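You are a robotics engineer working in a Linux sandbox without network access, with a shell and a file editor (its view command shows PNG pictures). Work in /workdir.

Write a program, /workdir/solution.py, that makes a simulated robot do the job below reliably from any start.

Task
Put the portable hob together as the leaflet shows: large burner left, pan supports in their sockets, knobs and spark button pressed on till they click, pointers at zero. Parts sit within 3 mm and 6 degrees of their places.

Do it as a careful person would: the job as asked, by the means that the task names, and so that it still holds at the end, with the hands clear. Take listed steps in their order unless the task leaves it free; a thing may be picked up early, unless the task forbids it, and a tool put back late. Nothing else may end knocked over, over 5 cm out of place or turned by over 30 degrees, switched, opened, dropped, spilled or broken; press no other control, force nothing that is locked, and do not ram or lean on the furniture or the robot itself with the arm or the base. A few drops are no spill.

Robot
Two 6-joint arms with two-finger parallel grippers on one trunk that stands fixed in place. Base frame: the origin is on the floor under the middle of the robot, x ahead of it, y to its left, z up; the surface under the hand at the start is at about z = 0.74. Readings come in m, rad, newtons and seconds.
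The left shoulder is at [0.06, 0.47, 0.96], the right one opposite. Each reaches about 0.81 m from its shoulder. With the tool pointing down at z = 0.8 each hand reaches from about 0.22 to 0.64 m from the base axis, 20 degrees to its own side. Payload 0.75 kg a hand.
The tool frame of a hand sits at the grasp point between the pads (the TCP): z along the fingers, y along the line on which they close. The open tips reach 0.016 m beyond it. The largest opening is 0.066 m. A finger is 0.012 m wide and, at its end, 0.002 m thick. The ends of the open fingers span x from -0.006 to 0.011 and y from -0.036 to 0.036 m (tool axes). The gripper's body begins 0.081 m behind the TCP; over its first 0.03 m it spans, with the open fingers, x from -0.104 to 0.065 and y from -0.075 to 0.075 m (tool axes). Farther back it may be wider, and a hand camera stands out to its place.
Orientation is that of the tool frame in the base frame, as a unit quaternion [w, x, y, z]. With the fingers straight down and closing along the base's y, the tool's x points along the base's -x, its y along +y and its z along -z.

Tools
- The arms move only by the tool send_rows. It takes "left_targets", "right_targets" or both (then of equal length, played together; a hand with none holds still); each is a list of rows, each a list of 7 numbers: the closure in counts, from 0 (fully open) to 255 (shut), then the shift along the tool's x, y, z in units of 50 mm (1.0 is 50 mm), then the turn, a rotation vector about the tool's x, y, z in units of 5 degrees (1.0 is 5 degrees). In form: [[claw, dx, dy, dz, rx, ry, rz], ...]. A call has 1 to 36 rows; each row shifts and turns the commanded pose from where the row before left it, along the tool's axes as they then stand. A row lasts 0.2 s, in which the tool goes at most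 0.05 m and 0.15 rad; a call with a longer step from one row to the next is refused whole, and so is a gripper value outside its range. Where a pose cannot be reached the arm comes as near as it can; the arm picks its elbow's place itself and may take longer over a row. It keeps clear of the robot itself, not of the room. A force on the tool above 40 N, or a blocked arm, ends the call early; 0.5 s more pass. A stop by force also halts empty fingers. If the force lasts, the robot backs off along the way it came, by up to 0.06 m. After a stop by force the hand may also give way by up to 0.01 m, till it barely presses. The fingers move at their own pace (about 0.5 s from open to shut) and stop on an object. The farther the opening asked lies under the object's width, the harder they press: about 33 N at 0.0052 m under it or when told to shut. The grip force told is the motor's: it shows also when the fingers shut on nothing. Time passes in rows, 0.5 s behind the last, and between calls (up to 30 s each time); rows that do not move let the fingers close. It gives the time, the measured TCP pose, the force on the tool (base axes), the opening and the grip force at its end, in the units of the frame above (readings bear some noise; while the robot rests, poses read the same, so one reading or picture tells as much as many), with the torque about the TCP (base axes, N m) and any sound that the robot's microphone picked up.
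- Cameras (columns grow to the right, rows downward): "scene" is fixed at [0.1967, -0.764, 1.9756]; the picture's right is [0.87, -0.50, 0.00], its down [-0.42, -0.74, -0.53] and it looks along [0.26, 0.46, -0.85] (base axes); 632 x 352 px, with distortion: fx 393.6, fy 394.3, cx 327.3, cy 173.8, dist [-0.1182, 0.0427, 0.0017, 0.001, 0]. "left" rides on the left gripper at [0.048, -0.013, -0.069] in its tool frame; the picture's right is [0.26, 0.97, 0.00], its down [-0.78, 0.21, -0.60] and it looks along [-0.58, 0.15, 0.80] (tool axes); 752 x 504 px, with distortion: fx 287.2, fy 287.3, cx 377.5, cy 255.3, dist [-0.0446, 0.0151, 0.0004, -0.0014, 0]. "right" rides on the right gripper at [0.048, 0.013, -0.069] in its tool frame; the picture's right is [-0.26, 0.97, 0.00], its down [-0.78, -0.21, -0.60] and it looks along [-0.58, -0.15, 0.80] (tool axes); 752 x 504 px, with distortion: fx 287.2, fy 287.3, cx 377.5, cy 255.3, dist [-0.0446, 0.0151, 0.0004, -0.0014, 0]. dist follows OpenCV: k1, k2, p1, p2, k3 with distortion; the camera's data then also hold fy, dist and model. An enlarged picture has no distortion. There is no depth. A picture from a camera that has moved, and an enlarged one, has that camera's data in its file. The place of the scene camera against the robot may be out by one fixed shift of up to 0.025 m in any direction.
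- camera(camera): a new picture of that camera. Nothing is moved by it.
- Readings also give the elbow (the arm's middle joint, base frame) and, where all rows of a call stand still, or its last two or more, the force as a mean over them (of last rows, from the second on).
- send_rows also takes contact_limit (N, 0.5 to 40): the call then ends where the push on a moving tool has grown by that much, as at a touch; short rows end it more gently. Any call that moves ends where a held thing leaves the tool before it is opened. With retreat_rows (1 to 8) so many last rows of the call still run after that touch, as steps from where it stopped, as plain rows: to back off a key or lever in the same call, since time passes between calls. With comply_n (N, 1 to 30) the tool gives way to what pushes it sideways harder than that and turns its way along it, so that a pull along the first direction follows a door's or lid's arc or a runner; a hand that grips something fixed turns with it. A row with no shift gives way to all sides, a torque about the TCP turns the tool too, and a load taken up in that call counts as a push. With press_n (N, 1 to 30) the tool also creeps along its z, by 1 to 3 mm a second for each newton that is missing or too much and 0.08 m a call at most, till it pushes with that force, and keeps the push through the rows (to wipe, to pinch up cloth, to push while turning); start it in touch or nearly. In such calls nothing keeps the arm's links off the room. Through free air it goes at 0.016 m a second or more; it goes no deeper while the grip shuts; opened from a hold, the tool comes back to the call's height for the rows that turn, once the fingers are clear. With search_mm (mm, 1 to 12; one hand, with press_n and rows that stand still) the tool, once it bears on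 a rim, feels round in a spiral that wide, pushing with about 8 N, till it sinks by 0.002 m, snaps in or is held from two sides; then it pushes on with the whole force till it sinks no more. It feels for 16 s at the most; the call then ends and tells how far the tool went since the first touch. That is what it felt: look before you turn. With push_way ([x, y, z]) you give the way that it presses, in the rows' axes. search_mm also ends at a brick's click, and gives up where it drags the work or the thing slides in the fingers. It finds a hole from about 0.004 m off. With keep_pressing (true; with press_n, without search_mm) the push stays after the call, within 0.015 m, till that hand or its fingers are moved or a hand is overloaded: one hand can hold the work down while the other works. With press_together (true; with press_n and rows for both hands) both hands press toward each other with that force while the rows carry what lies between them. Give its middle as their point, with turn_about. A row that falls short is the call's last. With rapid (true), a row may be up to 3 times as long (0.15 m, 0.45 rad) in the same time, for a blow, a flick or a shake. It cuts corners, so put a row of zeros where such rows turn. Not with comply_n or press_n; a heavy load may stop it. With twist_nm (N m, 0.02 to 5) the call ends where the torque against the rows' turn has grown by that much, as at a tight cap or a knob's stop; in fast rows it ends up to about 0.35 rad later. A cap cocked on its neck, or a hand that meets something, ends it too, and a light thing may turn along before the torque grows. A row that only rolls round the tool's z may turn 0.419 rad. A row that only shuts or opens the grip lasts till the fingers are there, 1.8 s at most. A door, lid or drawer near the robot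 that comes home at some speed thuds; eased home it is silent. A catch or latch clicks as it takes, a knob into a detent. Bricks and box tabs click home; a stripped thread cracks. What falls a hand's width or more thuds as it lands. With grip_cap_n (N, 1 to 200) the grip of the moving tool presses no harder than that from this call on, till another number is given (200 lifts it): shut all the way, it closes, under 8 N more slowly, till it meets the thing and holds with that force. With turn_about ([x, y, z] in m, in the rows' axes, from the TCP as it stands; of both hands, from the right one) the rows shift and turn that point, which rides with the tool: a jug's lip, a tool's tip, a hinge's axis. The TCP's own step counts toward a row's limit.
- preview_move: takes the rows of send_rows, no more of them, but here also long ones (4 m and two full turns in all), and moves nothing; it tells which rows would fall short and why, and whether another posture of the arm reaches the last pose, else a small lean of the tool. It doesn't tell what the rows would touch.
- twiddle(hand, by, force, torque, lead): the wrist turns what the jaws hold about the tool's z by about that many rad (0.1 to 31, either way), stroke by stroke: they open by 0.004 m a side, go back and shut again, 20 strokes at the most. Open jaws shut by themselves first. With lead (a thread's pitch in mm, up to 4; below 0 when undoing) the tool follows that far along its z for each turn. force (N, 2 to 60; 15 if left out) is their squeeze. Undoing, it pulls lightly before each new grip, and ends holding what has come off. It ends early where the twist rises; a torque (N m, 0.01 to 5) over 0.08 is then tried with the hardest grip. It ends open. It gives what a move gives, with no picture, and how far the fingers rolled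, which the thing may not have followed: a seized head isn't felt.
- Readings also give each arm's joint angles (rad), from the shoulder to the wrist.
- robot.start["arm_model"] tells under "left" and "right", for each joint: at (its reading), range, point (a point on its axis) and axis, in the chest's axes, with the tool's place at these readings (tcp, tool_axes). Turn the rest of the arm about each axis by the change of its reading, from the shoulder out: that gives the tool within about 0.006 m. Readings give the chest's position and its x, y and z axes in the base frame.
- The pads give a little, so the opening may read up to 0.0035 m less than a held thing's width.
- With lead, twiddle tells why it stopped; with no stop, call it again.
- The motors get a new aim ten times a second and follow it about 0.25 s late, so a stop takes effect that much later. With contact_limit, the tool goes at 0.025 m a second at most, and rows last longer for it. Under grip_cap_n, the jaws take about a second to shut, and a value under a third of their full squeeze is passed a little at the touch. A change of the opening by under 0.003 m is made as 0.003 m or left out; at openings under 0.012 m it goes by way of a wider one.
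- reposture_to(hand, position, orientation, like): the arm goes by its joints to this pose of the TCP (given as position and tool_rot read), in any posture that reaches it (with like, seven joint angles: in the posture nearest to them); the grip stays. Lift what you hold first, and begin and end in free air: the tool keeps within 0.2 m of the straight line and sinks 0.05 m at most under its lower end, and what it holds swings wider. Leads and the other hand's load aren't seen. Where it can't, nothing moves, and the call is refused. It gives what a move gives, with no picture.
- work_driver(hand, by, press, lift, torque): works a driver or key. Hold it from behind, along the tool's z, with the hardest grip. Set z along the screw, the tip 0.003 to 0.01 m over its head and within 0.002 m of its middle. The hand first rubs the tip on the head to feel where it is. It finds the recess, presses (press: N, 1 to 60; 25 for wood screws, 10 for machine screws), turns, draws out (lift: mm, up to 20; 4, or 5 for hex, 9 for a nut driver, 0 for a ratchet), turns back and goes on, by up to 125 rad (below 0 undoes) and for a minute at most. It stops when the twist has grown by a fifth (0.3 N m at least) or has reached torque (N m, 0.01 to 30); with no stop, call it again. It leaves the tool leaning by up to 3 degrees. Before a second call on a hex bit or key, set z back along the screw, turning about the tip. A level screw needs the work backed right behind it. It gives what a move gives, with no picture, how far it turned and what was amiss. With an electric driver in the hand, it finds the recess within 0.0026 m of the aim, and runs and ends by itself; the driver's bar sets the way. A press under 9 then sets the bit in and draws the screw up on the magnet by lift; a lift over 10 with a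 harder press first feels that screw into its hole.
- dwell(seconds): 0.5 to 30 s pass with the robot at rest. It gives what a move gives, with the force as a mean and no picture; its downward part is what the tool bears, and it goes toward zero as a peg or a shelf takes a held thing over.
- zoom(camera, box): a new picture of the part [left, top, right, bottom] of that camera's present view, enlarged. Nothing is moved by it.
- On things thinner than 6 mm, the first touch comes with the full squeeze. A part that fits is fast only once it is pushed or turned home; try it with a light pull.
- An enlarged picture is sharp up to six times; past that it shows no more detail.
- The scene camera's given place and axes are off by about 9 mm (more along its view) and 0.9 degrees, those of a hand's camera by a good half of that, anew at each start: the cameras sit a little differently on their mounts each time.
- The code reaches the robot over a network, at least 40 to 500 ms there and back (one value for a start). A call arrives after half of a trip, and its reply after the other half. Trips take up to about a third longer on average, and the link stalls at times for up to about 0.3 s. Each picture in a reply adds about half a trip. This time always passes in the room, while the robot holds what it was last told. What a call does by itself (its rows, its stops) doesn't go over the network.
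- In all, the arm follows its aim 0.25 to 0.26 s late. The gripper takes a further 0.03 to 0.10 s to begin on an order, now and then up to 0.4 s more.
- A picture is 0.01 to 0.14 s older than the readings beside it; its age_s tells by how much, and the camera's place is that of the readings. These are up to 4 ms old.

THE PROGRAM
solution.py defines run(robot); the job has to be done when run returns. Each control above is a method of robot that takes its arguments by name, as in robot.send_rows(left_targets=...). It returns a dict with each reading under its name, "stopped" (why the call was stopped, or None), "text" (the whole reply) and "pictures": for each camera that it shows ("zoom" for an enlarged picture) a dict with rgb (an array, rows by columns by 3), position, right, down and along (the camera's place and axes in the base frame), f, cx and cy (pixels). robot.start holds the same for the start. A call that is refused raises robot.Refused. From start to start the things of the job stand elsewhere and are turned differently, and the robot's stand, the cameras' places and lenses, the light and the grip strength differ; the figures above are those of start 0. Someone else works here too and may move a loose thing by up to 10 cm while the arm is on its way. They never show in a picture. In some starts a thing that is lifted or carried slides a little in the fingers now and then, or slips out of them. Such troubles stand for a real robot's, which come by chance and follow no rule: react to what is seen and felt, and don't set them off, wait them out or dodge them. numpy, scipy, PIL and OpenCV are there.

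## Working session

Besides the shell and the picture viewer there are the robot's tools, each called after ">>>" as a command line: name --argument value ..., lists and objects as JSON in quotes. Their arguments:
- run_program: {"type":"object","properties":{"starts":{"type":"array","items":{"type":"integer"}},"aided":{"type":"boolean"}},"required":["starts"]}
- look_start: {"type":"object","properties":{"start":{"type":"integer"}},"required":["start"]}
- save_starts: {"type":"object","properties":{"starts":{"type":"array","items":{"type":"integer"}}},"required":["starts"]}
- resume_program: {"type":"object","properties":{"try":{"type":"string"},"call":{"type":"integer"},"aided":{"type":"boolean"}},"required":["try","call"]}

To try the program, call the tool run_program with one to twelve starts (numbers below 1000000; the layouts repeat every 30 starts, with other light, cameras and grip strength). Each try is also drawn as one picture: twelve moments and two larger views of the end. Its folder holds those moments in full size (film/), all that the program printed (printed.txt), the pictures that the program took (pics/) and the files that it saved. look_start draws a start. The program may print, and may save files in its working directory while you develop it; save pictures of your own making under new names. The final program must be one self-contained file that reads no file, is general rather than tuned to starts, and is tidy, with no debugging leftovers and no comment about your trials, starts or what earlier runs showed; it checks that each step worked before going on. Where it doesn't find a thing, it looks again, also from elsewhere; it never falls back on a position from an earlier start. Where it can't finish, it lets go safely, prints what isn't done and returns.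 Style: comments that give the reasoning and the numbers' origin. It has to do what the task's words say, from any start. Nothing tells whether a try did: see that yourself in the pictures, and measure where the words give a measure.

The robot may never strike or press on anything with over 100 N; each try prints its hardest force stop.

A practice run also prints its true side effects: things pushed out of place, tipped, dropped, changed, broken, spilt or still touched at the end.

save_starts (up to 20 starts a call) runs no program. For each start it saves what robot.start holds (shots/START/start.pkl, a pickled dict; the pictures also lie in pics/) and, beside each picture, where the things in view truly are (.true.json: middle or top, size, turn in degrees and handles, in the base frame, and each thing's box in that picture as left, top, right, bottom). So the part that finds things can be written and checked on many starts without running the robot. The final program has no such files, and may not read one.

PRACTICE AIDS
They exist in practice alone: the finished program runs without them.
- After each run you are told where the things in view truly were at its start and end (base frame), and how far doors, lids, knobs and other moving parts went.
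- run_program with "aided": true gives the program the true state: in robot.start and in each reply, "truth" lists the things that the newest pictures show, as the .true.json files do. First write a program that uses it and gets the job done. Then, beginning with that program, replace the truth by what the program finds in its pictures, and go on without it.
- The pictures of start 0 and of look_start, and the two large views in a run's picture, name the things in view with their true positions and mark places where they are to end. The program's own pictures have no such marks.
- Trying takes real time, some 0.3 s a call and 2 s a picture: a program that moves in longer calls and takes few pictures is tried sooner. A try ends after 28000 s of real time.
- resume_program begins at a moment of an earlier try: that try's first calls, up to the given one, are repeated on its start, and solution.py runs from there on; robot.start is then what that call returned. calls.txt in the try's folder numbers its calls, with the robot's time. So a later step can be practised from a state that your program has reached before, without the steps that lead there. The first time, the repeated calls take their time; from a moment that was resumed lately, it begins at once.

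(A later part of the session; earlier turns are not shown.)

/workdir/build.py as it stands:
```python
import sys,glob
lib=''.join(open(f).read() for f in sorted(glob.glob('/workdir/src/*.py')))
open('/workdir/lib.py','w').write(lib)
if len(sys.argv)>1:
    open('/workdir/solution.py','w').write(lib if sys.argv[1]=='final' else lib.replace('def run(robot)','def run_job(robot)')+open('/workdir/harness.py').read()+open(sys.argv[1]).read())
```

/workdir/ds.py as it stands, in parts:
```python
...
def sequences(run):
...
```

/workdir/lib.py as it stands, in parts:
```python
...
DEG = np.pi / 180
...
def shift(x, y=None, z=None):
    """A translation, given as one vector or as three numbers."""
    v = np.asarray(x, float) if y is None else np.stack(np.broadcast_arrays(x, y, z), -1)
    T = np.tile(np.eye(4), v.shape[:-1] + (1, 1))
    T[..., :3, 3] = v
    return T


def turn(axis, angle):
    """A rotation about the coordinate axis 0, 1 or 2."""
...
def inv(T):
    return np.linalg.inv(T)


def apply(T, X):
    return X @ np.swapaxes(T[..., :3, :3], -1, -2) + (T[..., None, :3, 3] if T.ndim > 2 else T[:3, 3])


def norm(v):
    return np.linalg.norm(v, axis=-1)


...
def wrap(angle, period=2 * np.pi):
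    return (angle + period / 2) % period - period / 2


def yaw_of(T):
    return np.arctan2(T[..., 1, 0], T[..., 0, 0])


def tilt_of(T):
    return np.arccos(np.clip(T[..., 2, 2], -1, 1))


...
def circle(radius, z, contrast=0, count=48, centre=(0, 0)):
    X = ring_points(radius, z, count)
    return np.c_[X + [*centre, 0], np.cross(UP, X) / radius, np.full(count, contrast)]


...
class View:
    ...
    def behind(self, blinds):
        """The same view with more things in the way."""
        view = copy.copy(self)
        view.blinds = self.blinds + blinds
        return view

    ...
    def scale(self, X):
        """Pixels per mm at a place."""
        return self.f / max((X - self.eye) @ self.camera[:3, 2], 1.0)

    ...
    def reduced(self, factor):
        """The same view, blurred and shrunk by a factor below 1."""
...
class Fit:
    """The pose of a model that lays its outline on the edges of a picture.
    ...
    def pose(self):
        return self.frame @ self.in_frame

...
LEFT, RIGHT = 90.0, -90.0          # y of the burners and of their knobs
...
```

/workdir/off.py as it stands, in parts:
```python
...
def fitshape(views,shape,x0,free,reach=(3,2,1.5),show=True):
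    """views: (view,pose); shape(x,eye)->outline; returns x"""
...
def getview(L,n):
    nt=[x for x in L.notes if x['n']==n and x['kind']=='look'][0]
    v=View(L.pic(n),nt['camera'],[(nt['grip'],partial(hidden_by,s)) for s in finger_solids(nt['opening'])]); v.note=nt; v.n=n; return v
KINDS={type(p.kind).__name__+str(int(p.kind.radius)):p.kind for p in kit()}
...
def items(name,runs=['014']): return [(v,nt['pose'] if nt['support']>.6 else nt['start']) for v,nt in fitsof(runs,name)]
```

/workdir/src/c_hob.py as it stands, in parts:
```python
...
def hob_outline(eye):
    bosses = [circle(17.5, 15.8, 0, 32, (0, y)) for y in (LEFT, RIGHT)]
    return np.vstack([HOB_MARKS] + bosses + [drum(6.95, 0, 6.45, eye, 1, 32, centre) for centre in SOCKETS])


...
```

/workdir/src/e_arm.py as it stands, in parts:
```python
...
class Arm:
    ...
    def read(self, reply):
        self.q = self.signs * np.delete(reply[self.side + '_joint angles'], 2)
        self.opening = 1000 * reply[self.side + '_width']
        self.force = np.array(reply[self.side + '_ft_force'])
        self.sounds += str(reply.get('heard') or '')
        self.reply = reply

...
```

```bash
cd /workdir && cat > ev.py <<'E'
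"""replay of placements with other estimators"""
from ds import *
import sys,pickle
from multiprocessing import Pool
cv2.setNumThreads(1)
SEQ=[s for s in sequences(sys.argv[1]) if not(s['tag'].endswith('t1') and s['steps'][0]['n']>400)]
def blinds(st): return [(T,KINDS[k].hides) for T,k in st['others']]
def hobfit(view,start,sig,about,sharp):
    v=view.reduced(sharp/view.scale(about[:3,3])) if sharp else view
    f=Fit(v,hob_outline,start,sig,about=about)
    return f
def run(i):
    s=SEQ[i]; k=KINDS[s['kind']]; out=[]; loc={}
    for st in s['steps']:
        if st['phase']=='pick' or 'true' not in st: continue
        v=getview(s['L'],st['n']); vb=v.behind(blinds(st)+[(st['pose'],k.hides)]); goal=shift(s['goal']); r=dict(tag=s['tag'],n=st['n'],kind=s['kind'],phase=st['phase'],true=st['true'],side=st['side'])
        for name,(sharp,sig2) in dict(a=(0,None),b=(3,None),c=(2,None),d=(2,[.003,.003,.003,.7,.7,.7]),e=(3,[.003,.003,.003,.7,.7,.7])).items():
            first=name not in loc or sig2 is None; H=st['hob'] if first else loc[name]
            f=hobfit(vb,H,[.006,.006,.006,3,3,1.5] if first else sig2,H@goal,sharp)
            loc[name]=f.pose if f.support>.6 and f.count>20 else H
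            r[name]=((inv(st['hob'])@loc[name]@goal)[:3,3]-s['goal'],f.support,f.count)
        out.append(r)
    return out
if __name__=='__main__':
    R=Pool(2).map(run,range(len(SEQ))); pickle.dump(R,open('/tmp/ev.pkl','wb'))
    for name in 'abcde':
        print(name)
        for kind in('Liner','Head','Ring','Cap','Supp','Knob','Butt'):
            S=[q for q in R if q and q[0]['kind'].startswith(kind)]
            dev=np.vstack([np.array([r[name][0] for r in q])-np.median([r[name][0] for r in q],0) for q in S]); sup=[r[name][1] for q in S for r in q]; cnt=[r[name][2] for q in S for r in q]
            print('  %-6s lat'%kind,np.percentile(norm(dev[:,:2]),[50,90,99,100]),'z',np.percentile(abs(dev[:,2]),[50,90,100]),'sup',np.percentile(sup,[0,5,50]),'n',np.percentile(cnt,[0,5,50]))
E
time OMP_NUM_THREADS=1 OPENBLAS_NUM_THREADS=1 python ev.py 016
```

```text
a
  Liner  lat [0.36 0.95 3.85 4.63] z [0.34 0.94 2.64] sup [0.55 0.67 0.87] n [41. 56. 92.]
  Head   lat [0.38 0.7  0.92 0.95] z [0.26 0.77 1.34] sup [0.64 0.93 0.98] n [31.  49.8 70. ]
  Ring   lat [0.33 0.81 1.1  1.29] z [0.26 0.64 1.14] sup [0.85 0.86 0.97] n [44.   53.35 72.  ]
  Cap    lat [0.32 0.72 1.11 1.27] z [0.21 0.81 1.31] sup [0.67 0.89 0.97] n [36. 52. 68.]
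  Supp   lat [0.32 0.88 1.69 2.16] z [0.21 0.95 3.37] sup [0.   0.52 0.79] n [ 0.   16.85 32.  ]
  Knob   lat [0.31 0.65 1.06 1.32] z [0.25 0.77 1.81] sup [0.55 0.63 0.77] n [26. 29. 42.]
  Butt   lat [0.39 0.79 1.   1.05] z [0.39 1.3  2.27] sup [0.62 0.65 0.8 ] n [51. 54. 70.]
b
  Liner  lat [0.36 0.94 4.06 4.62] z [0.34 0.93 2.28] sup [0.46 0.63 0.89] n [39.  53.2 93. ]
  Head   lat [0.38 0.73 0.95 1.16] z [0.26 0.79 1.35] sup [0.65 0.87 0.96] n [31.  49.2 68. ]
  Ring   lat [0.34 0.81 1.09 1.29] z [0.26 0.65 1.13] sup [0.72 0.82 0.93] n [42.  52.  70.5]
  Cap    lat [0.32 0.72 1.15 1.29] z [0.22 0.82 1.28] sup [0.67 0.82 0.93] n [36.   49.95 66.5 ]
  Supp   lat [0.33 0.87 2.44 2.79] z [0.18 0.89 3.16] sup [0.   0.47 0.76] n [ 0. 16. 32.]
  Knob   lat [0.3  0.61 1.06 1.35] z [0.23 0.72 1.55] sup [0.42 0.61 0.76] n [24.  29.  40.5]
  Butt   lat [0.38 0.76 1.   1.03] z [0.48 1.19 1.57] sup [0.6  0.64 0.8 ] n [50. 52. 69.]
c
  Liner  lat [0.38 2.33 4.24 4.84] z [0.34 1.06 2.89] sup [0.51 0.67 0.89] n [40.  53.2 92. ]
  Head   lat [0.37 0.7  0.91 0.96] z [0.26 0.78 1.37] sup [0.71 0.82 0.91] n [29.  46.4 63. ]
  Ring   lat [0.34 0.78 1.15 1.34] z [0.26 0.65 1.13] sup [0.72 0.76 0.89] n [43. 50. 66.]
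  Cap    lat [0.33 0.75 1.11 1.25] z [0.22 0.79 1.24] sup [0.56 0.77 0.9 ] n [35.   48.95 63.  ]
  Supp   lat [0.25 0.89 2.8  2.85] z [0.16 0.93 3.95] sup [0.   0.52 0.74] n [ 0.   15.85 31.5 ]
  Knob   lat [0.31 0.63 1.05 1.32] z [0.24 0.63 1.67] sup [0.51 0.62 0.75] n [22. 29. 40.]
  Butt   lat [0.4  0.85 0.94 0.95] z [0.58 1.22 1.91] sup [0.64 0.71 0.82] n [54.  56.1 71. ]
d
  Liner  lat [0.34 0.76 1.76 2.49] z [0.31 0.7  1.48] sup [0.58 0.74 0.89] n [40.  54.2 92. ]
  Head   lat [0.35 0.69 0.92 0.95] z [0.25 0.77 1.33] sup [0.76 0.82 0.91] n [29. 47. 63.]
  Ring   lat [0.33 0.78 1.13 1.35] z [0.26 0.64 1.1 ] sup [0.74 0.76 0.9 ] n [43.   50.35 66.  ]
  Cap    lat [0.3  0.7  1.1  1.12] z [0.21 0.72 1.21] sup [0.67 0.78 0.9 ] n [35.   48.95 63.  ]
  Supp   lat [0.23 0.71 0.96 1.  ] z [0.09 0.7  1.65] sup [0.   0.48 0.74] n [ 0. 16. 32.]
  Knob   lat [0.3  0.61 1.03 1.3 ] z [0.2  0.57 1.46] sup [0.51 0.63 0.75] n [22. 29. 40.]
  Butt   lat [0.42 0.76 1.12 1.12] z [0.43 0.94 1.29] sup [0.63 0.74 0.82] n [53.  57.1 72. ]
e
  Liner  lat [0.33 0.7  1.17 1.5 ] z [0.29 0.7  1.27] sup [0.42 0.73 0.9 ] n [35.  54.4 95. ]
  Head   lat [0.33 0.69 0.92 0.95] z [0.24 0.78 1.34] sup [0.86 0.87 0.95] n [30.  51.4 68. ]
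  Ring   lat [0.34 0.81 1.1  1.31] z [0.25 0.62 1.12] sup [0.76 0.85 0.93] n [42. 52. 71.]
  Cap    lat [0.31 0.72 1.12 1.13] z [0.21 0.78 1.31] sup [0.73 0.83 0.94] n [36.   49.95 66.5 ]
  Supp   lat [0.32 0.9  1.28 1.33] z [0.12 1.01 2.01] sup [0.   0.6  0.76] n [ 0.  16.  32.5]
  Knob   lat [0.31 0.6  1.04 1.29] z [0.22 0.64 1.48] sup [0.42 0.63 0.76] n [24.   28.75 40.5 ]
  Butt   lat [0.4  0.8  1.   1.11] z [0.4  0.9  1.85] sup [0.54 0.6  0.8 ] n [45.  49.3 70. ]
real	7m31.231s
user	13m44.451s
sys	0m20.622s
```

```bash
cd /workdir && cat > e8.py <<'E'
from ds import *
V=[]
for s in sequences('016'):
    if s['kind'] not in('Liner57','Head22','Head29') : continue
    for st in s['steps'][1::3]:
        if 'true' not in st or st['phase']=='pick': continue
        nt=[x for x in s['L'].notes if x['n']==st['n'] and x['kind']=='fit' and x['name']=='hob_outline']
        if nt and nt[0]['support']>.85: V.append((getview(s['L'],st['n']).behind([(T,KINDS[k].hides) for T,k in st['others']]+[(st['pose'],KINDS[s['kind']].hides)]),nt[0]['pose']))
print(len(V))
sh=lambda x,eye:np.vstack([circle(x[0],x[1],1,32,(0,y)) for y in(LEFT,RIGHT)])
for x0 in([9,14],[10.5,14],[10.5,15.8],[12,15.8]): fitshape(V,sh,x0,[0,1],reach=(4,3,2,1.5))
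sh=lambda x,eye:np.vstack([circle(x[0],x[1],0,32,(0,y)) for y in(LEFT,RIGHT)])
fitshape(V,sh,[17.5,15.8],[0,1])
E
python e8.py
```

```text
98
[10.43 14.22] n 1404 inl 0.83 med 0.21
[10.43 14.22] n 1404 inl 0.83 med 0.21
[10.43 14.22] n 1404 inl 0.83 med 0.21
[11.86 15.81] n 1221 inl 0.96 med 0.18
[17.48 15.76] n 1346 inl 0.93 med 0.14
```

```bash
cd /workdir && python - <<'E'
s=open('src/c_hob.py').read()
s=s.replace("""    bosses = [circle(17.5, 15.8, 0, 32, (0, y)) for y in (LEFT, RIGHT)]""","""    bosses = [circle(r, 15.8, contrast, 32, (0, y)) for y in (LEFT, RIGHT) for r, contrast in ((17.5, 0), (11.9, 1))]""")
open('src/c_hob.py','w').write(s)
E
python build.py; cat > ev1.py <<'E'
"""cache local hob estimates"""
from ds import *
import sys,pickle
from multiprocessing import Pool
cv2.setNumThreads(1)
SEQ=[s for s in sequences(sys.argv[1]) if not(s['tag'].endswith('016_start1') and s['steps'][0]['n']>400)]
def blinds(st): return [(T,KINDS[k].hides) for T,k in st['others']]
def run(i):
    s=SEQ[i]; k=KINDS[s['kind']]; out={}; loc=None
    for st in s['steps']:
        if st['phase']=='pick' or 'true' not in st: continue
        v=getview(s['L'],st['n']); vb=v.behind(blinds(st)+[(st['pose'],k.hides)]); goal=shift(s['goal'])
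        H=st['hob'] if loc is None else loc
        f=Fit(vb,hob_outline,H,[.006,.006,.006,3,3,1.5] if loc is None else [.003,.003,.003,.8,.8,.8],about=H@goal)
        if f.support>.6 and f.count>15: loc=f.pose
        out[s['tag'],st['n']]=(st['hob'] if loc is None else loc,f.support,f.count,s['kind'],(inv(st['hob'])@f.pose@goal)[:3,3]-s['goal'])
    return out
if __name__=='__main__':
    R=Pool(2).map(run,range(len(SEQ))); pickle.dump({k:v for r in R for k,v in r.items()},open('/tmp/hob%s.pkl'%sys.argv[1],'wb'))
    for kind in('Liner','Head','Ring','Cap','Supp','Knob','Butt'):
        S=[list(q.values()) for q in R if q and list(q.values())[0][3].startswith(kind)]
        dev=np.vstack([np.array([r[4] for r in q])-np.median([r[4] for r in q],0) for q in S]); sup=[r[1] for q in S for r in q]; cnt=[r[2] for q in S for r in q]; al=np.array([r[4] for q in S for r in q])
        print('  %-6s lat'%kind,np.percentile(norm(dev[:,:2]),[50,90,99,100]),'z',np.percentile(abs(dev[:,2]),[50,90,100]),'sup',np.percentile(sup,[0,5,50]),'n',np.percentile(cnt,[0,5,50]),'abs',np.percentile(norm(al[:,:2]),[50,90,100]),np.percentile(al[:,2],[0,50,100]))
E
export OMP_NUM_THREADS=1 OPENBLAS_NUM_THREADS=1; time python ev1.py 016
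```

```text
  Liner  lat [0.33 0.71 1.24 3.17] z [0.31 0.76 4.41] sup [0.35 0.71 0.86] n [ 30.  61. 119.] abs [0.82 1.4  2.27] [-4.31  0.32  2.86]
  Head   lat [0.33 0.69 0.92 0.95] z [0.25 0.78 1.35] sup [0.86 0.93 0.98] n [31.  52.4 70. ] abs [0.64 1.06 1.49] [-1.6   0.19  2.97]
  Ring   lat [0.35 0.83 1.1  1.3 ] z [0.26 0.63 1.13] sup [0.85 0.87 0.97] n [44.   53.35 72.  ] abs [0.6  1.01 1.55] [-1.36  0.1   1.54]
  Cap    lat [0.31 0.72 1.12 1.12] z [0.21 0.77 1.3 ] sup [0.82 0.89 0.97] n [36.  52.  67.5] abs [0.71 1.24 1.9 ] [-1.94  0.03  1.61]
  Supp   lat [0.45 0.92 2.03 2.08] z [0.24 1.03 2.43] sup [0.   0.49 0.8 ] n [ 0. 17. 34.] abs [0.65 1.24 2.56] [-1.86  0.29  2.7 ]
  Knob   lat [0.32 0.67 1.28 2.21] z [0.26 0.76 1.66] sup [0.55 0.64 0.77] n [26. 30. 43.] abs [0.75 2.1  4.17] [-2.39  0.29  1.83]
  Butt   lat [0.51 0.8  1.02 1.15] z [0.36 1.03 2.13] sup [0.55 0.65 0.82] n [46.  53.1 71. ] abs [1.21 3.88 4.17] [-3.22 -1.17  1.33]
real	2m56.747s
user	3m34.430s
sys	0m8.245s
```

```bash
cd /workdir && cat > ev2.py <<'E'
"""held estimators vs truth"""
from ds import *
import sys,pickle
from multiprocessing import Pool
cv2.setNumThreads(1)
HB=pickle.load(open('/tmp/hob%s.pkl'%sys.argv[1],'rb'))
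SEQ=[s for s in sequences(sys.argv[1]) if not(s['tag'].endswith('016_start1') and s['steps'][0]['n']>400) and s['kind'].startswith(tuple(sys.argv[2].split(',')))]
def squared(held,k):
    p=held[:3,3].copy()
    if k.radius<50: held=shift(0,-p[1]-(held[:3,2]*k.grip_height)[1],0)@held
    return held
def run(i):
    s=SEQ[i]; k=KINDS[s['kind']]; out=[]; held={}
    for j,st in enumerate([st for st in s['steps'] if st['phase']=='held' and 'true' in st]):
        v=getview(s['L'],st['n']); G=st['grip']; H=HB[s['tag'],st['n']][0]; r=dict(tag=s['tag'],n=st['n'],kind=s['kind'],j=j,tilt=st['tilt'],true=st['true']-s['goal'])
        if not held: h0=inv(G)@st['start']; held=dict(pick=h0,sq=squared(h0,k),A=squared(h0,k),S=squared(h0,k))
        v=v.reduced(k.sharpest/v.scale(st['start'][:3,3])); sup={}
        f=Fit(v,k.outline,G@held['A'],[.004,.002,.004,1.5,1,1.5],about=G); held['A']=inv(G)@f.pose; sup['A']=f.support
        f=Fit(v,k.outline,G@held['S'],[.02,.01,.03,1,.7,1] if j==0 else [.002,.002,.002,.3,.3,.3],about=G,search=j==0); held['S']=inv(G)@f.pose; sup['S']=f.support
        f=Fit(v,k.outline,f.pose,[.05,.1,.04,1.5,1,1.5],about=G); sup['B']=f.support
        P={n:G@h for n,h in held.items()}; P['B']=f.pose; P['run']=st['pose']
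        for n,T in P.items(): r[n]=(apply(inv(H),T[:3,3])-st['true'],tilt_of(inv(H)@T)/DEG,sup.get(n,st['support']))
        out.append(r)
    return out
if __name__=='__main__':
    R=Pool(2).map(run,range(len(SEQ))); pickle.dump(R,open('/tmp/ev2.pkl','wb'))
    for kind in sorted({s['kind'] for s in SEQ}):
        rs=[r for q in R for r in q if r['kind']==kind and r['j']<4]
        for n in('pick','sq','A','S','B','run'):
            e=np.array([r[n][0] for r in rs]); print('%-9s %-4s lat'%(kind,n),np.percentile(norm(e[:,:2]),[50,90,100]).round(1),'z',np.percentile(e[:,2],[0,10,50,90,100]).round(1),'tilt err',np.percentile([abs(r[n][1]-r['tilt']) for r in rs],[50,90,100]).round(1),'sup',np.percentile([r[n][2] for r in rs],[0,10,50]))
E
export OMP_NUM_THREADS=1 OPENBLAS_NUM_THREADS=1; time python ev2.py 016 L,H,R,C,S,K,B
```

```text
Button9   pick lat [0.7 1.1 2.2] z [-1.6 -1.3  0.1  0.8  1.3] tilt err [0.7 1.8 2.8] sup [0.79 0.81 0.9 ]
Button9   sq   lat [0.8 1.6 2. ] z [-1.6 -1.3  0.1  0.8  1.3] tilt err [0.7 1.8 2.8] sup [0.79 0.81 0.9 ]
Button9   A    lat [0.6 1.5 1.8] z [-1.9 -1.2  0.1  0.8  0.8] tilt err [0.7 1.8 2.7] sup [0.74 0.8  0.88]
Button9   S    lat [0.6 1.5 1.9] z [-1.7 -1.2  0.1  0.8  0.9] tilt err [0.8 1.2 2.1] sup [0.76 0.81 0.88]
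Button9   B    lat [1.1 2.3 3.3] z [-2.4 -2.4 -0.4  0.6  0.8] tilt err [1.2 7.4 9.8] sup [0.7  0.79 0.9 ]
Button9   run  lat [0.6 1.2 1.9] z [-1.9 -1.2 -0.   0.8  0.8] tilt err [1.1 4.1 4.7] sup [0.79 0.81 0.9 ]
Cap22     pick lat [0.5 1.1 1.2] z [-0.8 -0.6  0.3  0.7  0.8] tilt err [0.4 0.8 0.9] sup [0.89 0.93 0.97]
Cap22     sq   lat [0.4 0.8 1. ] z [-0.8 -0.6  0.3  0.7  0.8] tilt err [0.4 0.8 0.9] sup [0.89 0.93 0.97]
Cap22     A    lat [0.4 0.9 1.1] z [-0.3 -0.1  0.1  0.4  0.5] tilt err [0.4 0.7 0.9] sup [0.89 0.93 0.97]
Cap22     S    lat [0.4 0.9 1.1] z [-0.2 -0.1  0.1  0.4  0.5] tilt err [0.4 0.7 1.1] sup [0.91 0.94 0.97]
Cap22     B    lat [0.5 1.  1.1] z [-0.2 -0.1  0.1  0.4  0.5] tilt err [0.6 1.1 1.4] sup [0.91 0.94 0.97]
Cap22     run  lat [0.4 0.9 1.1] z [-0.3 -0.1  0.1  0.4  0.5] tilt err [0.4 0.7 0.9] sup [0.89 0.93 0.97]
Cap29     pick lat [1.1 1.7 1.9] z [-0.5 -0.2  0.3  0.8  1.3] tilt err [0.3 0.7 2.3] sup [0.46 0.68 0.79]
Cap29     sq   lat [0.6 1.2 2. ] z [-0.5 -0.2  0.3  0.8  1.3] tilt err [0.3 0.7 2.3] sup [0.46 0.68 0.79]
Cap29     A    lat [0.5 0.8 1.2] z [-0.4 -0.2  0.2  0.4  3.6] tilt err [0.3 0.7 2.3] sup [0.35 0.7  0.79]
Cap29     S    lat [0.5 0.8 0.9] z [-0.4 -0.2  0.1  0.4  0.6] tilt err [0.4 0.6 2.2] sup [0.6 0.7 0.8]
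Cap29     B    lat [0.6 1.4 2. ] z [-1.3 -0.8  0.1  1.7  5.5] tilt err [ 1.9 13.  14.6] sup [0.55 0.6  0.74]
Cap29     run  lat [0.5 0.8 1.2] z [-0.4 -0.2  0.2  0.5  2.7] tilt err [ 0.3  2.  14. ] sup [0.46 0.68 0.79]
Head22    pick lat [0.6 1.4 2.8] z [-1.8 -1.5 -0.6  0.3  1.2] tilt err [0.3 0.8 1.3] sup [0.84 0.9  0.95]
Head22    sq   lat [0.5 0.9 1.7] z [-1.8 -1.5 -0.6  0.3  1.2] tilt err [0.3 0.8 1.3] sup [0.84 0.9  0.95]
Head22    A    lat [0.6 1.  1.2] z [-0.9 -0.8 -0.5 -0.3 -0.2] tilt err [0.3 0.8 1.3] sup [0.84 0.9  0.95]
Head22    S    lat [0.6 1.  1.3] z [-0.9 -0.7 -0.4 -0.3 -0.2] tilt err [0.4 0.8 1. ] sup [0.84 0.9  0.95]
Head22    B    lat [0.6 1.  1.3] z [-0.9 -0.7 -0.4 -0.2 -0.2] tilt err [0.4 0.8 1.1] sup [0.84 0.9  0.95]
Head22    run  lat [0.6 1.  1.2] z [-0.9 -0.8 -0.5 -0.3 -0.2] tilt err [0.3 0.8 1.3] sup [0.84 0.9  0.95]
Head29    pick lat [0.9 1.6 1.8] z [-1.3 -1.   0.2  2.5  2.9] tilt err [0.4 2.4 3.8] sup [0.82 0.85 0.91]
Head29    sq   lat [0.6 1.  1.6] z [-1.3 -1.   0.2  2.5  2.9] tilt err [0.4 2.4 3.8] sup [0.82 0.85 0.91]
Head29    A    lat [0.6 1.  1.4] z [-1.2 -0.9 -0.6 -0.3 -0.1] tilt err [0.4 2.6 3.8] sup [0.82 0.85 0.91]
Head29    S    lat [0.5 0.9 1.1] z [-0.9 -0.9 -0.6 -0.3 -0.1] tilt err [0.3 1.4 2.1] sup [0.82 0.88 0.91]
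Head29    B    lat [0.5 1.  1.2] z [-0.9 -0.9 -0.5 -0.2 -0.1] tilt err [0.3 0.5 0.7] sup [0.82 0.87 0.92]
Head29    run  lat [0.6 1.  1.4] z [-1.2 -0.9 -0.6 -0.3 -0.1] tilt err [0.4 2.6 3.8] sup [0.82 0.85 0.91]
Knob18    pick lat [1.2 1.8 2.5] z [-4.5 -2.7 -0.9  1.6  3.5] tilt err [0.5 1.  3.2] sup [0.44 0.79 0.95]
Knob18    sq   lat [0.9 1.6 2.1] z [-4.5 -2.7 -0.9  1.6  3.6] tilt err [0.5 1.  3.2] sup [0.44 0.79 0.95]
Knob18    A    lat [0.7 1.3 2.8] z [-6.5 -2.6 -0.5  0.4  0.9] tilt err [0.5 0.9 3. ] sup [0.31 0.72 0.9 ]
Knob18    S    lat [0.7 1.2 1.8] z [-2.8 -1.5 -0.5  0.4  1.3] tilt err [0.4 1.  2.4] sup [0.62 0.76 0.9 ]
Knob18    B    lat [0.8 1.9 5.7] z [-3.3 -1.8 -0.3  0.8  2.4] tilt err [0.5 3.5 8.4] sup [0.42 0.75 0.93]
Knob18    run  lat [0.8 1.5 2.8] z [-3.1 -1.5 -0.5  0.4  1.1] tilt err [0.5 2.  7.5] sup [0.44 0.79 0.95]
Liner57   pick lat [2.  3.7 6.1] z [-3.5 -0.5  0.9  1.8  2.5] tilt err [1.4 3.  4.9] sup [0.61 0.69 0.81]
Liner57   sq   lat [2.  3.7 6.1] z [-3.5 -0.5  0.9  1.8  2.5] tilt err [1.4 3.  4.9] sup [0.61 0.69 0.81]
Liner57   A    lat [0.8 2.9 4.4] z [-2.9 -2.  -0.4  0.2  0.9] tilt err [0.7 2.4 4.6] sup [0.27 0.4  0.58]
Liner57   S    lat [0.6 1.1 2.4] z [-1.7 -0.7 -0.1  0.3  1. ] tilt err [0.4 0.9 1.7] sup [0.17 0.65 0.8 ]
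Liner57   B    lat [0.7 1.1 1.8] z [-1.6 -0.5 -0.1  0.3  1. ] tilt err [0.4 0.9 1.8] sup [0.46 0.65 0.82]
Liner57   run  lat [0.6 1.  4.3] z [-2.3 -0.5 -0.   0.4  1. ] tilt err [0.4 0.8 1.6] sup [0.61 0.69 0.81]
Ring22    pick lat [0.6 1.4 2.1] z [-0.9 -0.6  0.7  2.4  2.6] tilt err [0.4 0.8 1. ] sup [0.6  0.67 0.79]
Ring22    sq   lat [0.4 0.8 1.2] z [-0.9 -0.6  0.7  2.4  2.6] tilt err [0.4 0.8 1. ] sup [0.6  0.67 0.79]
Ring22    A    lat [0.6 0.8 1. ] z [-1.7 -1.   0.   0.7  0.9] tilt err [0.4 0.8 0.9] sup [0.62 0.68 0.79]
Ring22    S    lat [0.6 0.8 1. ] z [-1.5 -1.  -0.2  0.6  0.8] tilt err [0.5 1.6 2.5] sup [0.61 0.7  0.79]
Ring22    B    lat [0.6 1.  1.3] z [-2.  -1.4 -0.3  0.2  0.6] tilt err [2.1 4.  7.1] sup [0.65 0.72 0.81]
Ring22    run  lat [0.6 0.8 1. ] z [-1.8 -1.   0.   0.7  0.8] tilt err [0.4 0.8 0.9] sup [0.6  0.67 0.79]
Ring29    pick lat [1.1 1.8 2.1] z [-2.6 -1.8 -0.5  0.7  1.6] tilt err [0.3 0.8 1.7] sup [0.49 0.58 0.64]
Ring29    sq   lat [0.8 1.5 1.7] z [-2.6 -1.8 -0.5  0.7  1.6] tilt err [0.3 0.8 1.7] sup [0.49 0.58 0.64]
Ring29    A    lat [0.6 1.2 1.4] z [-1.3 -0.9  0.1  1.1  1.5] tilt err [0.3 0.7 1.7] sup [0.52 0.58 0.64]
Ring29    S    lat [0.7 1.3 1.4] z [-0.8 -0.7 -0.3  0.6  1.2] tilt err [0.9 1.6 1.7] sup [0.54 0.6  0.66]
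Ring29    B    lat [0.7 1.2 2. ] z [-0.7 -0.5  0.1  0.9  1.7] tilt err [ 3.5  7.8 10.9] sup [0.63 0.66 0.72]
Ring29    run  lat [0.6 1.1 1.5] z [-1.2 -0.7 -0.   1.2  1.5] tilt err [0.3 0.8 1.7] sup [0.49 0.58 0.64]
Support71 pick lat [1.2 2.3 3.3] z [-1.5 -0.7 -0.2  1.1  2.7] tilt err [0.4 1.1 3.1] sup [0.66 0.72 0.77]
Support71 sq   lat [1.2 2.3 3.3] z [-1.5 -0.7 -0.2  1.1  2.7] tilt err [0.4 1.1 3.1] sup [0.66 0.72 0.77]
Support71 A    lat [0.6 1.3 2.2] z [-1.9 -0.9 -0.2  0.1  0.2] tilt err [0.3 1.  3.1] sup [0.29 0.44 0.76]
Support71 S    lat [0.5 1.3 2.1] z [-1.9 -0.7 -0.2  0.1  0.5] tilt err [0.3 0.5 0.6] sup [0.58 0.7  0.77]
Support71 B    lat [0.5 1.3 2. ] z [-1.9 -0.7 -0.2  0.1  0.5] tilt err [0.3 0.5 0.9] sup [0.64 0.72 0.77]
Support71 run  lat [0.5 1.3 2.1] z [-1.9 -0.7 -0.2  0.2  0.5] tilt err [0.3 0.5 0.6] sup [0.66 0.72 0.77]
real	3m43.261s
user	5m58.102s
sys	0m5.019s
```

```bash
cd /workdir && cat > ev3.py <<'E'
"""after-release estimators vs truth; pick supports"""
from ds import *
import sys,pickle
from multiprocessing import Pool
cv2.setNumThreads(1)
HB=pickle.load(open('/tmp/hob%s.pkl'%sys.argv[1],'rb'))
SEQ=[s for s in sequences(sys.argv[1]) if not(s['tag'].endswith('016_start1') and s['steps'][0]['n']>400)]
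def run(i):
    s=SEQ[i]; k=KINDS[s['kind']]; out=[]
    for st in [st for st in s['steps'] if st['phase']=='after' and 'true' in st and norm(st['true']-s['goal'])<10 and abs(s['goal'][1]) in(0,90)]:
        v=getview(s['L'],st['n']); H,hs,hc=HB[s['tag'],st['n']][:3]; r=dict(tag=s['tag'],n=st['n'],kind=s['kind'],true=st['true']-s['goal'],hc=hc)
        v=v.behind([(T,KINDS[kk].hides) for T,kk in st['others']]+[(H,hob_hides)]*(k.radius>57 and k.radius<60)).reduced(k.sharpest/v.scale(st['start'][:3,3]))
        seat=H@shift(s['goal']); y=yaw_of(inv(seat)@st['start']); 
        if k.symmetry: seat=seat@turn(2,y-wrap(y,2*np.pi/k.symmetry))
        f=Fit(v,k.outline,seat,[.003,.003,.03 if k.symmetry else 1e-4,1.2,1.2,.3]); r['A']=(apply(inv(H),f.pose[:3,3])-st['true'],f.support,f.count,yaw_of(inv(seat)@f.pose)/DEG)
        f=Fit(v,k.outline,st['start'],[.03,.03,.05 if k.symmetry else 1e-4,2.5,2.5,2.5]); r['B']=(apply(inv(H),f.pose[:3,3])-st['true'],f.support,f.count,0)
        out.append(r)
    return out
if __name__=='__main__':
    R=Pool(2).map(run,range(len(SEQ)))
    for kind in sorted({s['kind'] for s in SEQ}):
        rs=[r for q in R for r in q if r['kind']==kind]
        for n in 'AB':
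            e=np.array([r[n][0] for r in rs]); print('%-9s %-4s lat'%(kind,n),np.percentile(norm(e[:,:2]),[50,90,100]).round(1),'z',np.percentile(e[:,2],[0,50,100]).round(1),'sup',np.percentile([r[n][1] for r in rs],[0,10,50]),'n',min(r[n][2] for r in rs),'yaw %.1f'%max(abs(r[n][3]) for r in rs),'lead %.2f'%max(r['B'][1]-r['A'][1] for r in rs) if n=='B' else 'hobn %d'%min(r['hc'] for r in rs))
        print('     pick sup',np.sort([st['support'] for s in SEQ if s['kind']==kind for st in s['steps'] if st['phase']=='pick'])[:8])
    for q in R:
        for r in q:
            if r['kind']=='Support71': print(r['tag'],r['n'],r['true'][:2],r['true'][:2]+r['A'][0][:2],r['hc'])
E
export OMP_NUM_THREADS=1 OPENBLAS_NUM_THREADS=1; time python ev3.py 016
```

```text
Button9   A    lat [0.4 0.5 0.6] z [-1.2 -0.8 -0.5] sup [0.81 0.81 0.94] n 58 yaw 0.0 hobn 69
Button9   B    lat [0.6 1.8 2.4] z [-2.6 -1.   0. ] sup [0.96 0.97 0.98] n 69 yaw 0.0 lead 0.17
     pick sup [0.83 0.85 0.85 0.85 0.86 0.86 0.86 0.86]
Cap22     A    lat [0.3 0.6 0.6] z [-0.5 -0.2 -0.1] sup [0.92 0.95 0.99] n 81 yaw 0.0 hobn 76
Cap22     B    lat [0.3 0.6 0.7] z [-0.7 -0.1  0. ] sup [0.92 0.96 1.  ] n 76 yaw 0.0 lead 0.02
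     pick sup [0.71 0.73 0.79 0.86 0.94 0.96 0.97 0.97]
Cap29     A    lat [0.5 0.8 0.8] z [-0.6 -0.3 -0.2] sup [0.72 0.76 0.92] n 69 yaw 0.0 hobn 60
Cap29     B    lat [0.6 0.8 0.8] z [-0.6 -0.5 -0.4] sup [0.7  0.79 0.92] n 67 yaw 0.0 lead 0.05
     pick sup [0.73 0.73 0.74 0.75 0.76 0.78 0.78 0.83]
Head22    A    lat [0.6 0.9 1.1] z [-0.4 -0.3 -0.1] sup [0.93 0.95 0.97] n 134 yaw 0.0 hobn 67
Head22    B    lat [0.7 1.  1. ] z [-0.5 -0.3 -0.1] sup [0.93 0.95 0.96] n 134 yaw 0.0 lead 0.01
     pick sup [0.96 0.97 0.98 0.98 0.98 0.98 0.98 0.98]
Head29    A    lat [0.7 0.9 0.9] z [-0.3 -0.2 -0.1] sup [0.93 0.96 0.98] n 134 yaw 0.0 hobn 75
Head29    B    lat [0.7 0.9 0.9] z [-0.4 -0.3 -0.1] sup [0.94 0.96 0.99] n 136 yaw 0.0 lead 0.01
     pick sup [0.94 0.95 0.96 0.97 0.97 0.97 0.97 0.97]
Knob18    A    lat [0.5 0.9 1.2] z [-0.6 -0.3  0.2] sup [0.71 0.72 0.81] n 43 yaw 1.1 hobn 35
Knob18    B    lat [1.2 1.8 4.9] z [-5.4 -0.7  3.1] sup [0.57 0.65 0.86] n 42 yaw 0.0 lead 0.18
     pick sup [0.65 0.67 0.67 0.67 0.68 0.69 0.69 0.7 ]
Liner57   A    lat [0.6 0.9 1.1] z [-0.6  0.1  0.3] sup [0.67 0.7  0.83] n 38 yaw 0.0 hobn 81
Liner57   B    lat [0.7 1.4 2.1] z [-3.   0.   0.3] sup [0.44 0.66 0.74] n 41 yaw 0.0 lead 0.04
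     pick sup [0.08 0.12 0.51 0.54 0.56 0.57 0.57 0.61]
Ring22    A    lat [0.6 0.9 1.3] z [-0.2 -0.1  0.1] sup [0.79 0.8  0.87] n 95 yaw 0.0 hobn 84
Ring22    B    lat [0.4 1.3 1.7] z [-0.5  0.   0.8] sup [0.79 0.79 0.89] n 95 yaw 0.0 lead 0.04
     pick sup [0.8  0.83 0.83 0.83 0.84 0.85 0.87 0.87]
Ring29    A    lat [0.6 0.8 1.2] z [-0.4 -0.   0.2] sup [0.7  0.71 0.74] n 84 yaw 0.0 hobn 60
Ring29    B    lat [0.7 1.8 2.2] z [-0.6 -0.   4.9] sup [0.5  0.69 0.74] n 60 yaw 0.0 lead 0.08
     pick sup [0.57 0.62 0.62 0.64 0.64 0.65 0.66 0.66]
Support71 A    lat [0.6 1.1 1.9] z [-1.  -0.1  1.9] sup [0.7  0.72 0.76] n 105 yaw 0.6 hobn 17
Support71 B    lat [0.6 1.1 1.8] z [-1.  -0.1  2. ] sup [0.39 0.71 0.76] n 62 yaw 0.0 lead 0.01
     pick sup [0.7  0.71 0.72 0.72 0.72 0.73 0.73 0.75]
016_start0 298 [ 1.55 -1.92] [ 1.79 -1.43] 31
016_start0 319 [-0.12 -0.01] [-0.03  0.6 ] 37
016_start1 303 [ 0.22 -0.72] [ 0.13 -1.69] 23
016_start1 322 [-0.7  -0.86] [-0.41 -0.91] 61
016_start2 366 [0.58 1.46] [0.73 1.57] 38
016_start2 384 [-0.64  1.46] [0.35 1.99] 41
016_start3 296 [-0.02  0.93] [0.58 0.75] 42
016_start3 314 [ 0.62 -0.2 ] [0.25 0.1 ] 41
016_start4 308 [0.26 0.54] [1.08 0.27] 22
016_start4 327 [ 0.35 -0.6 ] [ 0.68 -0.39] 53
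016_start5 361 [2.21 2.11] [1.85 1.05] 39
016_start5 380 [1.21 2.11] [1.07 1.01] 41
016_start5 399 [2.24 1.11] [1.32 1.37] 32
016_start6 313 [ 0.58 -0.13] [ 0.58 -0.03] 29
016_start6 331 [2.52 0.83] [2.3  0.16] 31
016_start6 357 [1.49 1.8 ] [1.22 1.9 ] 29
016_start7 328 [0.2  0.71] [1.99 0.16] 17
016_start7 347 [-0.35 -0.43] [-0.33 -0.08] 48
real	0m42.882s
user	1m9.492s
sys	0m4.190s
```

```bash
cd /workdir && for i in 0 1 2 3 4 5 6 7; do grep "CAL\|<lambda>\|CHECKPOINT" runs/016_start$i/log.txt | awk '/CHECKPOINT/{exit} {print}' | sed 's/  */ /g' | cut -c1-175; done; grep -h "stock" runs/016_start[1245]/log.txt | cut -c1-60
```

```text
n9 t20 fit <lambda> sup 0.99 n 88 d [-0.5 0.1 -0.4] [11.1 0.6 -7.2]
n18 t47 CAL right [ 0. 0.24 -0.15 0.27 2.79 2.34 -0.07 -0.39 0.19 -0.43] [-0. 0. 0.39] [-0.03 -0.4 -0.23] [ 2.9 1.86 14.78] [ 0. 0. 0.05 579.24 -103.07 797. ]
n25 t68 fit <lambda> sup 0.91 n 84 d [ 0.2 0.3 -0.3] [ 6.5 6.3 -2.9]
n34 t93 CAL left [-0.59 0.26 -0.42 1.74 -0.19 4.21 0.09 -0.58 0.77 0.33] [-11.33 -0.45 -1.76] [-0.35 -0.06 0.12] [-2.68 -0.91 2.05] [ 0. 0. 0.05 579.24 -103.07 797. ]
n9 t18 fit <lambda> sup 0.94 n 88 d [ 0. 0.1 -0.2] [ 3.8 -5.6 -2.2]
n18 t43 CAL right [-0. 0.01 -0.35 -1.4 -0.61 -2.86 0.1 0.48 0.15 0.55] [-0. -0. -1.9] [-0.02 0.21 0.01] [ 5.45 -0.85 2.98] [ 0. 0. -0.04 557.11 -112.02 797. ]
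n25 t65 fit <lambda> sup 0.98 n 88 d [0.3 0.5 0.1] [ 3.6 -6. -1.2]
n34 t88 CAL left [ 0.27 0.01 -0.21 -1.6 -0. 2.35 -0.16 -0. -0.5 0.38] [ 6.55 -0.53 -1.34] [-0.27 0.19 0.21] [2.24 4.35 6.95] [ 0. 0. -0.04 557.11 -112.02 797. ]
n9 t18 fit <lambda> sup 0.98 n 94 d [-0.1 0.2 0.6] [-3.8 1.7 5.2]
n18 t44 CAL right [ 0. -0.22 0.03 2.27 -1.48 -2.95 0.45 -0.59 -0.31 -0.89] [-0.01 0.01 -0.38] [-0.29 0.23 0.09] [-3.28 -0.5 -8.17] [ 0. 0. 0.03 585.93 -99.6 797. ]
n25 t67 fit <lambda> sup 0.99 n 95 d [-0.1 0.4 0.1] [-9.4 -3. 6.1]
n34 t91 CAL left [ 1.54 -0.34 -0.09 -3.58 2.37 0.42 0. 0.22 -0.91 -0.08] [ 2.67 7.68 -0.95] [-0.37 0.15 0.14] [ -1.71 1.57 -14.12] [ 0. 0. 0.03 585.93 -99.6 797. ]
n9 t19 fit <lambda> sup 0.94 n 90 d [-0. 0. 0.1] [-1.2 -3.9 -0.5]
n18 t45 CAL right [-0. -0.12 0.42 -0.11 0.84 -0.32 -0.14 0.02 -0.12 -0.26] [ 0. -0. 0.34] [-0.05 -0. -0.04] [ 3.37 -2.99 -2.08] [ 0. 0. 0.04 593.37 -105.2 797. ]
n25 t68 fit <lambda> sup 1.00 n 94 d [-0. 0.6 -0. ] [ 0.8 6.3 -5.3]
n33 t90 CAL left [ 1. 0.42 -0.67 -3.11 -2.45 -1.3 0.3 -0.74 0.17 -1.4 ] [-19.09 4.9 2.88] [-0.52 -0.41 -0.36] [ 1.05 -3.97 6.31] [ 0. 0. 0.04 593.37 -105.2 797. ]
n9 t23 fit <lambda> sup 0.89 n 84 d [ 0.1 0.4 -0.1] [ 5.4 2.5 -1.5]
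n18 t52 CAL right [-0. -0.03 0.24 2.29 -0.72 -2.58 -0.37 -0.03 -0.91 -0.43] [ 0. 0. -0.75] [-0.11 0.45 0.26] [-2.65 2.03 6.03] [ 0. 0. 0.05 564.66 -99.44 797. ]
n25 t74 fit <lambda> sup 0.95 n 91 d [-0. -0.6 0.2] [-1.6 5.2 -2.4]
n34 t100 CAL left [ 1.35 -0.23 0. -1.96 0.16 1. 0.23 -0.27 -0.19 -0.32] [-11.37 3.36 -0.45] [1.06 0.04 0.09] [-3.49 5.05 2. ] [ 0. 0. 0.05 564.66 -99.44 797. ]
n9 t18 fit <lambda> sup 0.94 n 90 d [ 0.1 -0.3 0.1] [ 0.9 -4. -2.9]
n18 t49 CAL right [ 0. -0.37 0.02 -1.2 -0.76 2.55 0.52 0.18 0.14 -0.27] [-0. 0. 0.12] [0.34 0.05 0.1 ] [ 3.35 -3.02 2.79] [ 0. 0. -0.01 591.58 -114.22 797. ]
n25 t71 fit <lambda> sup 0.89 n 79 d [-0.1 0.6 0.4] [ 4.5 -6.9 -0.9]
n34 t94 CAL left [-0.46 -0.02 -0.06 0.3 1.38 0.41 0.29 -0.01 -0.49 -0.25] [12.38 -0.66 -0.16] [-0.48 -0.18 -0.14] [2.79 1. 5.84] [ 0. 0. -0.01 591.58 -114.22 797. ]
n9 t18 fit <lambda> sup 0.90 n 83 d [-0.1 0.1 -0.1] [ 7.3 3.2 -3.3]
n19 t52 CAL right [-0. -0.25 -0.1 0.89 -0.73 1.93 0.11 -0.06 0.05 -0.49] [ 0. -0. -2.28] [0.17 0.03 0.11] [-1.77 2.5 9.09] [ 0. 0. -0.03 586.01 -101. 797. ]
n26 t74 fit <lambda> sup 0.96 n 92 d [ 0. -0.5 -0.7] [-8.6 -1.3 2.8]
n35 t97 CAL left [ 0.38 -0.24 0.09 -1.66 1.24 -1.37 -0.37 -0.4 -0.3 -1.98] [ 3.98 5.18 -0.88] [0.33 0.22 0.12] [-0.31 -5.01 -9. ] [ 0. 0. -0.03 586.01 -101. 797. ]
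n9 t19 fit <lambda> sup 0.97 n 93 d [ 0.2 -0.4 0.2] [4.9 0.5 0.2]
n20 t58 CAL right [-0. -0.07 -0.32 -2.29 0.59 1.2 0.24 -0. 0.01 0.16] [-0. -0. -2.09] [0.33 0.02 0.06] [0.27 2.93 2.62] [ 0. 0. 0.03 551.02 -112.09 797. ]
n27 t81 fit <lambda> sup 0.98 n 92 d [-0.2 0.2 0.1] [-6.3 -5.5 6.1]
n36 t104 CAL left [ 0.75 -0.11 -0.06 -3.59 -0.5 -1.76 0.48 -0.34 -0.94 -1.01] [5.62 0.5 2.89] [-0. -0.09 -0.17] [ 4.52 -0.24 -8.49] [ 0. 0. 0.03 551.02 -112.09 797. ]
n36 t92 stock [('right drip liner', [475.0, 315.0, 750.0], 0
n38 t109 stock [('left drip liner', [635.0, 316.0, 751.0], 0
n41 t126 stock [('large flame ring', [571.0, -362.0, 748.0],
n212 t466 stock [('small flame ring', [404.0, -356.0, 750.0]
n243 t523 stock [('large burner cap', [477.0, -360.0, 749.0]
n36 t97 stock [('right drip liner', [457.0, 300.0, 752.0], 0
n38 t115 stock [('left drip liner', [615.0, 310.0, 746.0], 0
n41 t131 stock [('large flame ring', [572.0, -350.0, 749.0],
n43 t147 stock [('large burner cap', [483.0, -352.0, 747.0],
n45 t155 stock []
n47 t159 stock []
n50 t171 stock [('spark button', [452.0, 208.0, 741.0], 0)]
n63 t197 stock [('right drip liner', [455.0, 310.0, 752.0], 
n129 t323 stock []
n131 t327 stock []
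n133 t332 stock [('left drip liner', [566.0, 308.0, 753.0], 
n281 t620 stock [('large burner cap', [486.0, -353.0, 746.0]
n295 t647 stock [('large burner cap', [491.0, -355.0, 746.0]
n36 t103 stock [('right drip liner', [446.0, 284.0, 752.0], 
n38 t121 stock [('left drip liner', [604.0, 314.0, 752.0], 0
n41 t137 stock [('large flame ring', [567.0, -351.0, 747.0],
n43 t153 stock []
n45 t157 stock []
n48 t167 stock []
n50 t173 stock []
n52 t179 stock []
n55 t190 stock []
n57 t194 stock []
n59 t199 stock []
n61 t203 stock []
n63 t208 stock []
n65 t213 stock []
n68 t223 stock [('spark button', [456.0, 196.0, 745.0], 0)]
n36 t99 stock [('right drip liner', [488.0, 296.0, 751.0], 0
n38 t116 stock [('left drip liner', [648.0, 280.0, 743.0], 0
n40 t129 stock []
n43 t145 stock [('large flame ring', [573.0, -364.0, 748.0],
n172 t422 stock [('left drip liner', [651.0, 282.0, 744.0], 
n446 t985 stock []
n448 t989 stock []
n450 t993 stock []
n453 t1003 stock []
n455 t1010 stock [('right knob', [472.0, 30.0, 792.0], 60)]
n461 t1026 stock []
n463 t1030 stock []
n465 t1035 stock []
n468 t1045 stock []
n470 t1052 stock [('right knob', [472.0, 30.0, 792.0], 60)]
n476 t1068 stock []
n478 t1072 stock []
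n480 t1076 stock []
n483 t1086 stock []
n485 t1093 stock [('right knob', [472.0, 30.0, 793.0], 60)]
n491 t1109 stock []
n493 t1113 stock []
n495 t1118 stock []
n498 t1128 stock []
n500 t1135 stock [('right knob', [471.0, 30.0, 792.0], 59)]
n530 t1199 stock [('spark button', [474.0, 207.0, 744.0], 0)
n534 t1213 stock [('spark button', [473.0, 207.0, 743.0], 0)
n538 t1228 stock [('spark button', [473.0, 207.0, 743.0], 0)
n542 t1243 stock [('spark button', [473.0, 207.0, 743.0], 0)
n546 t1257 stock [('spark button', [473.0, 207.0, 744.0], 0)
n550 t1272 stock [('spark button', [473.0, 207.0, 744.0], 0)
n554 t1286 stock [('spark button', [473.0, 208.0, 743.0], 0)
```

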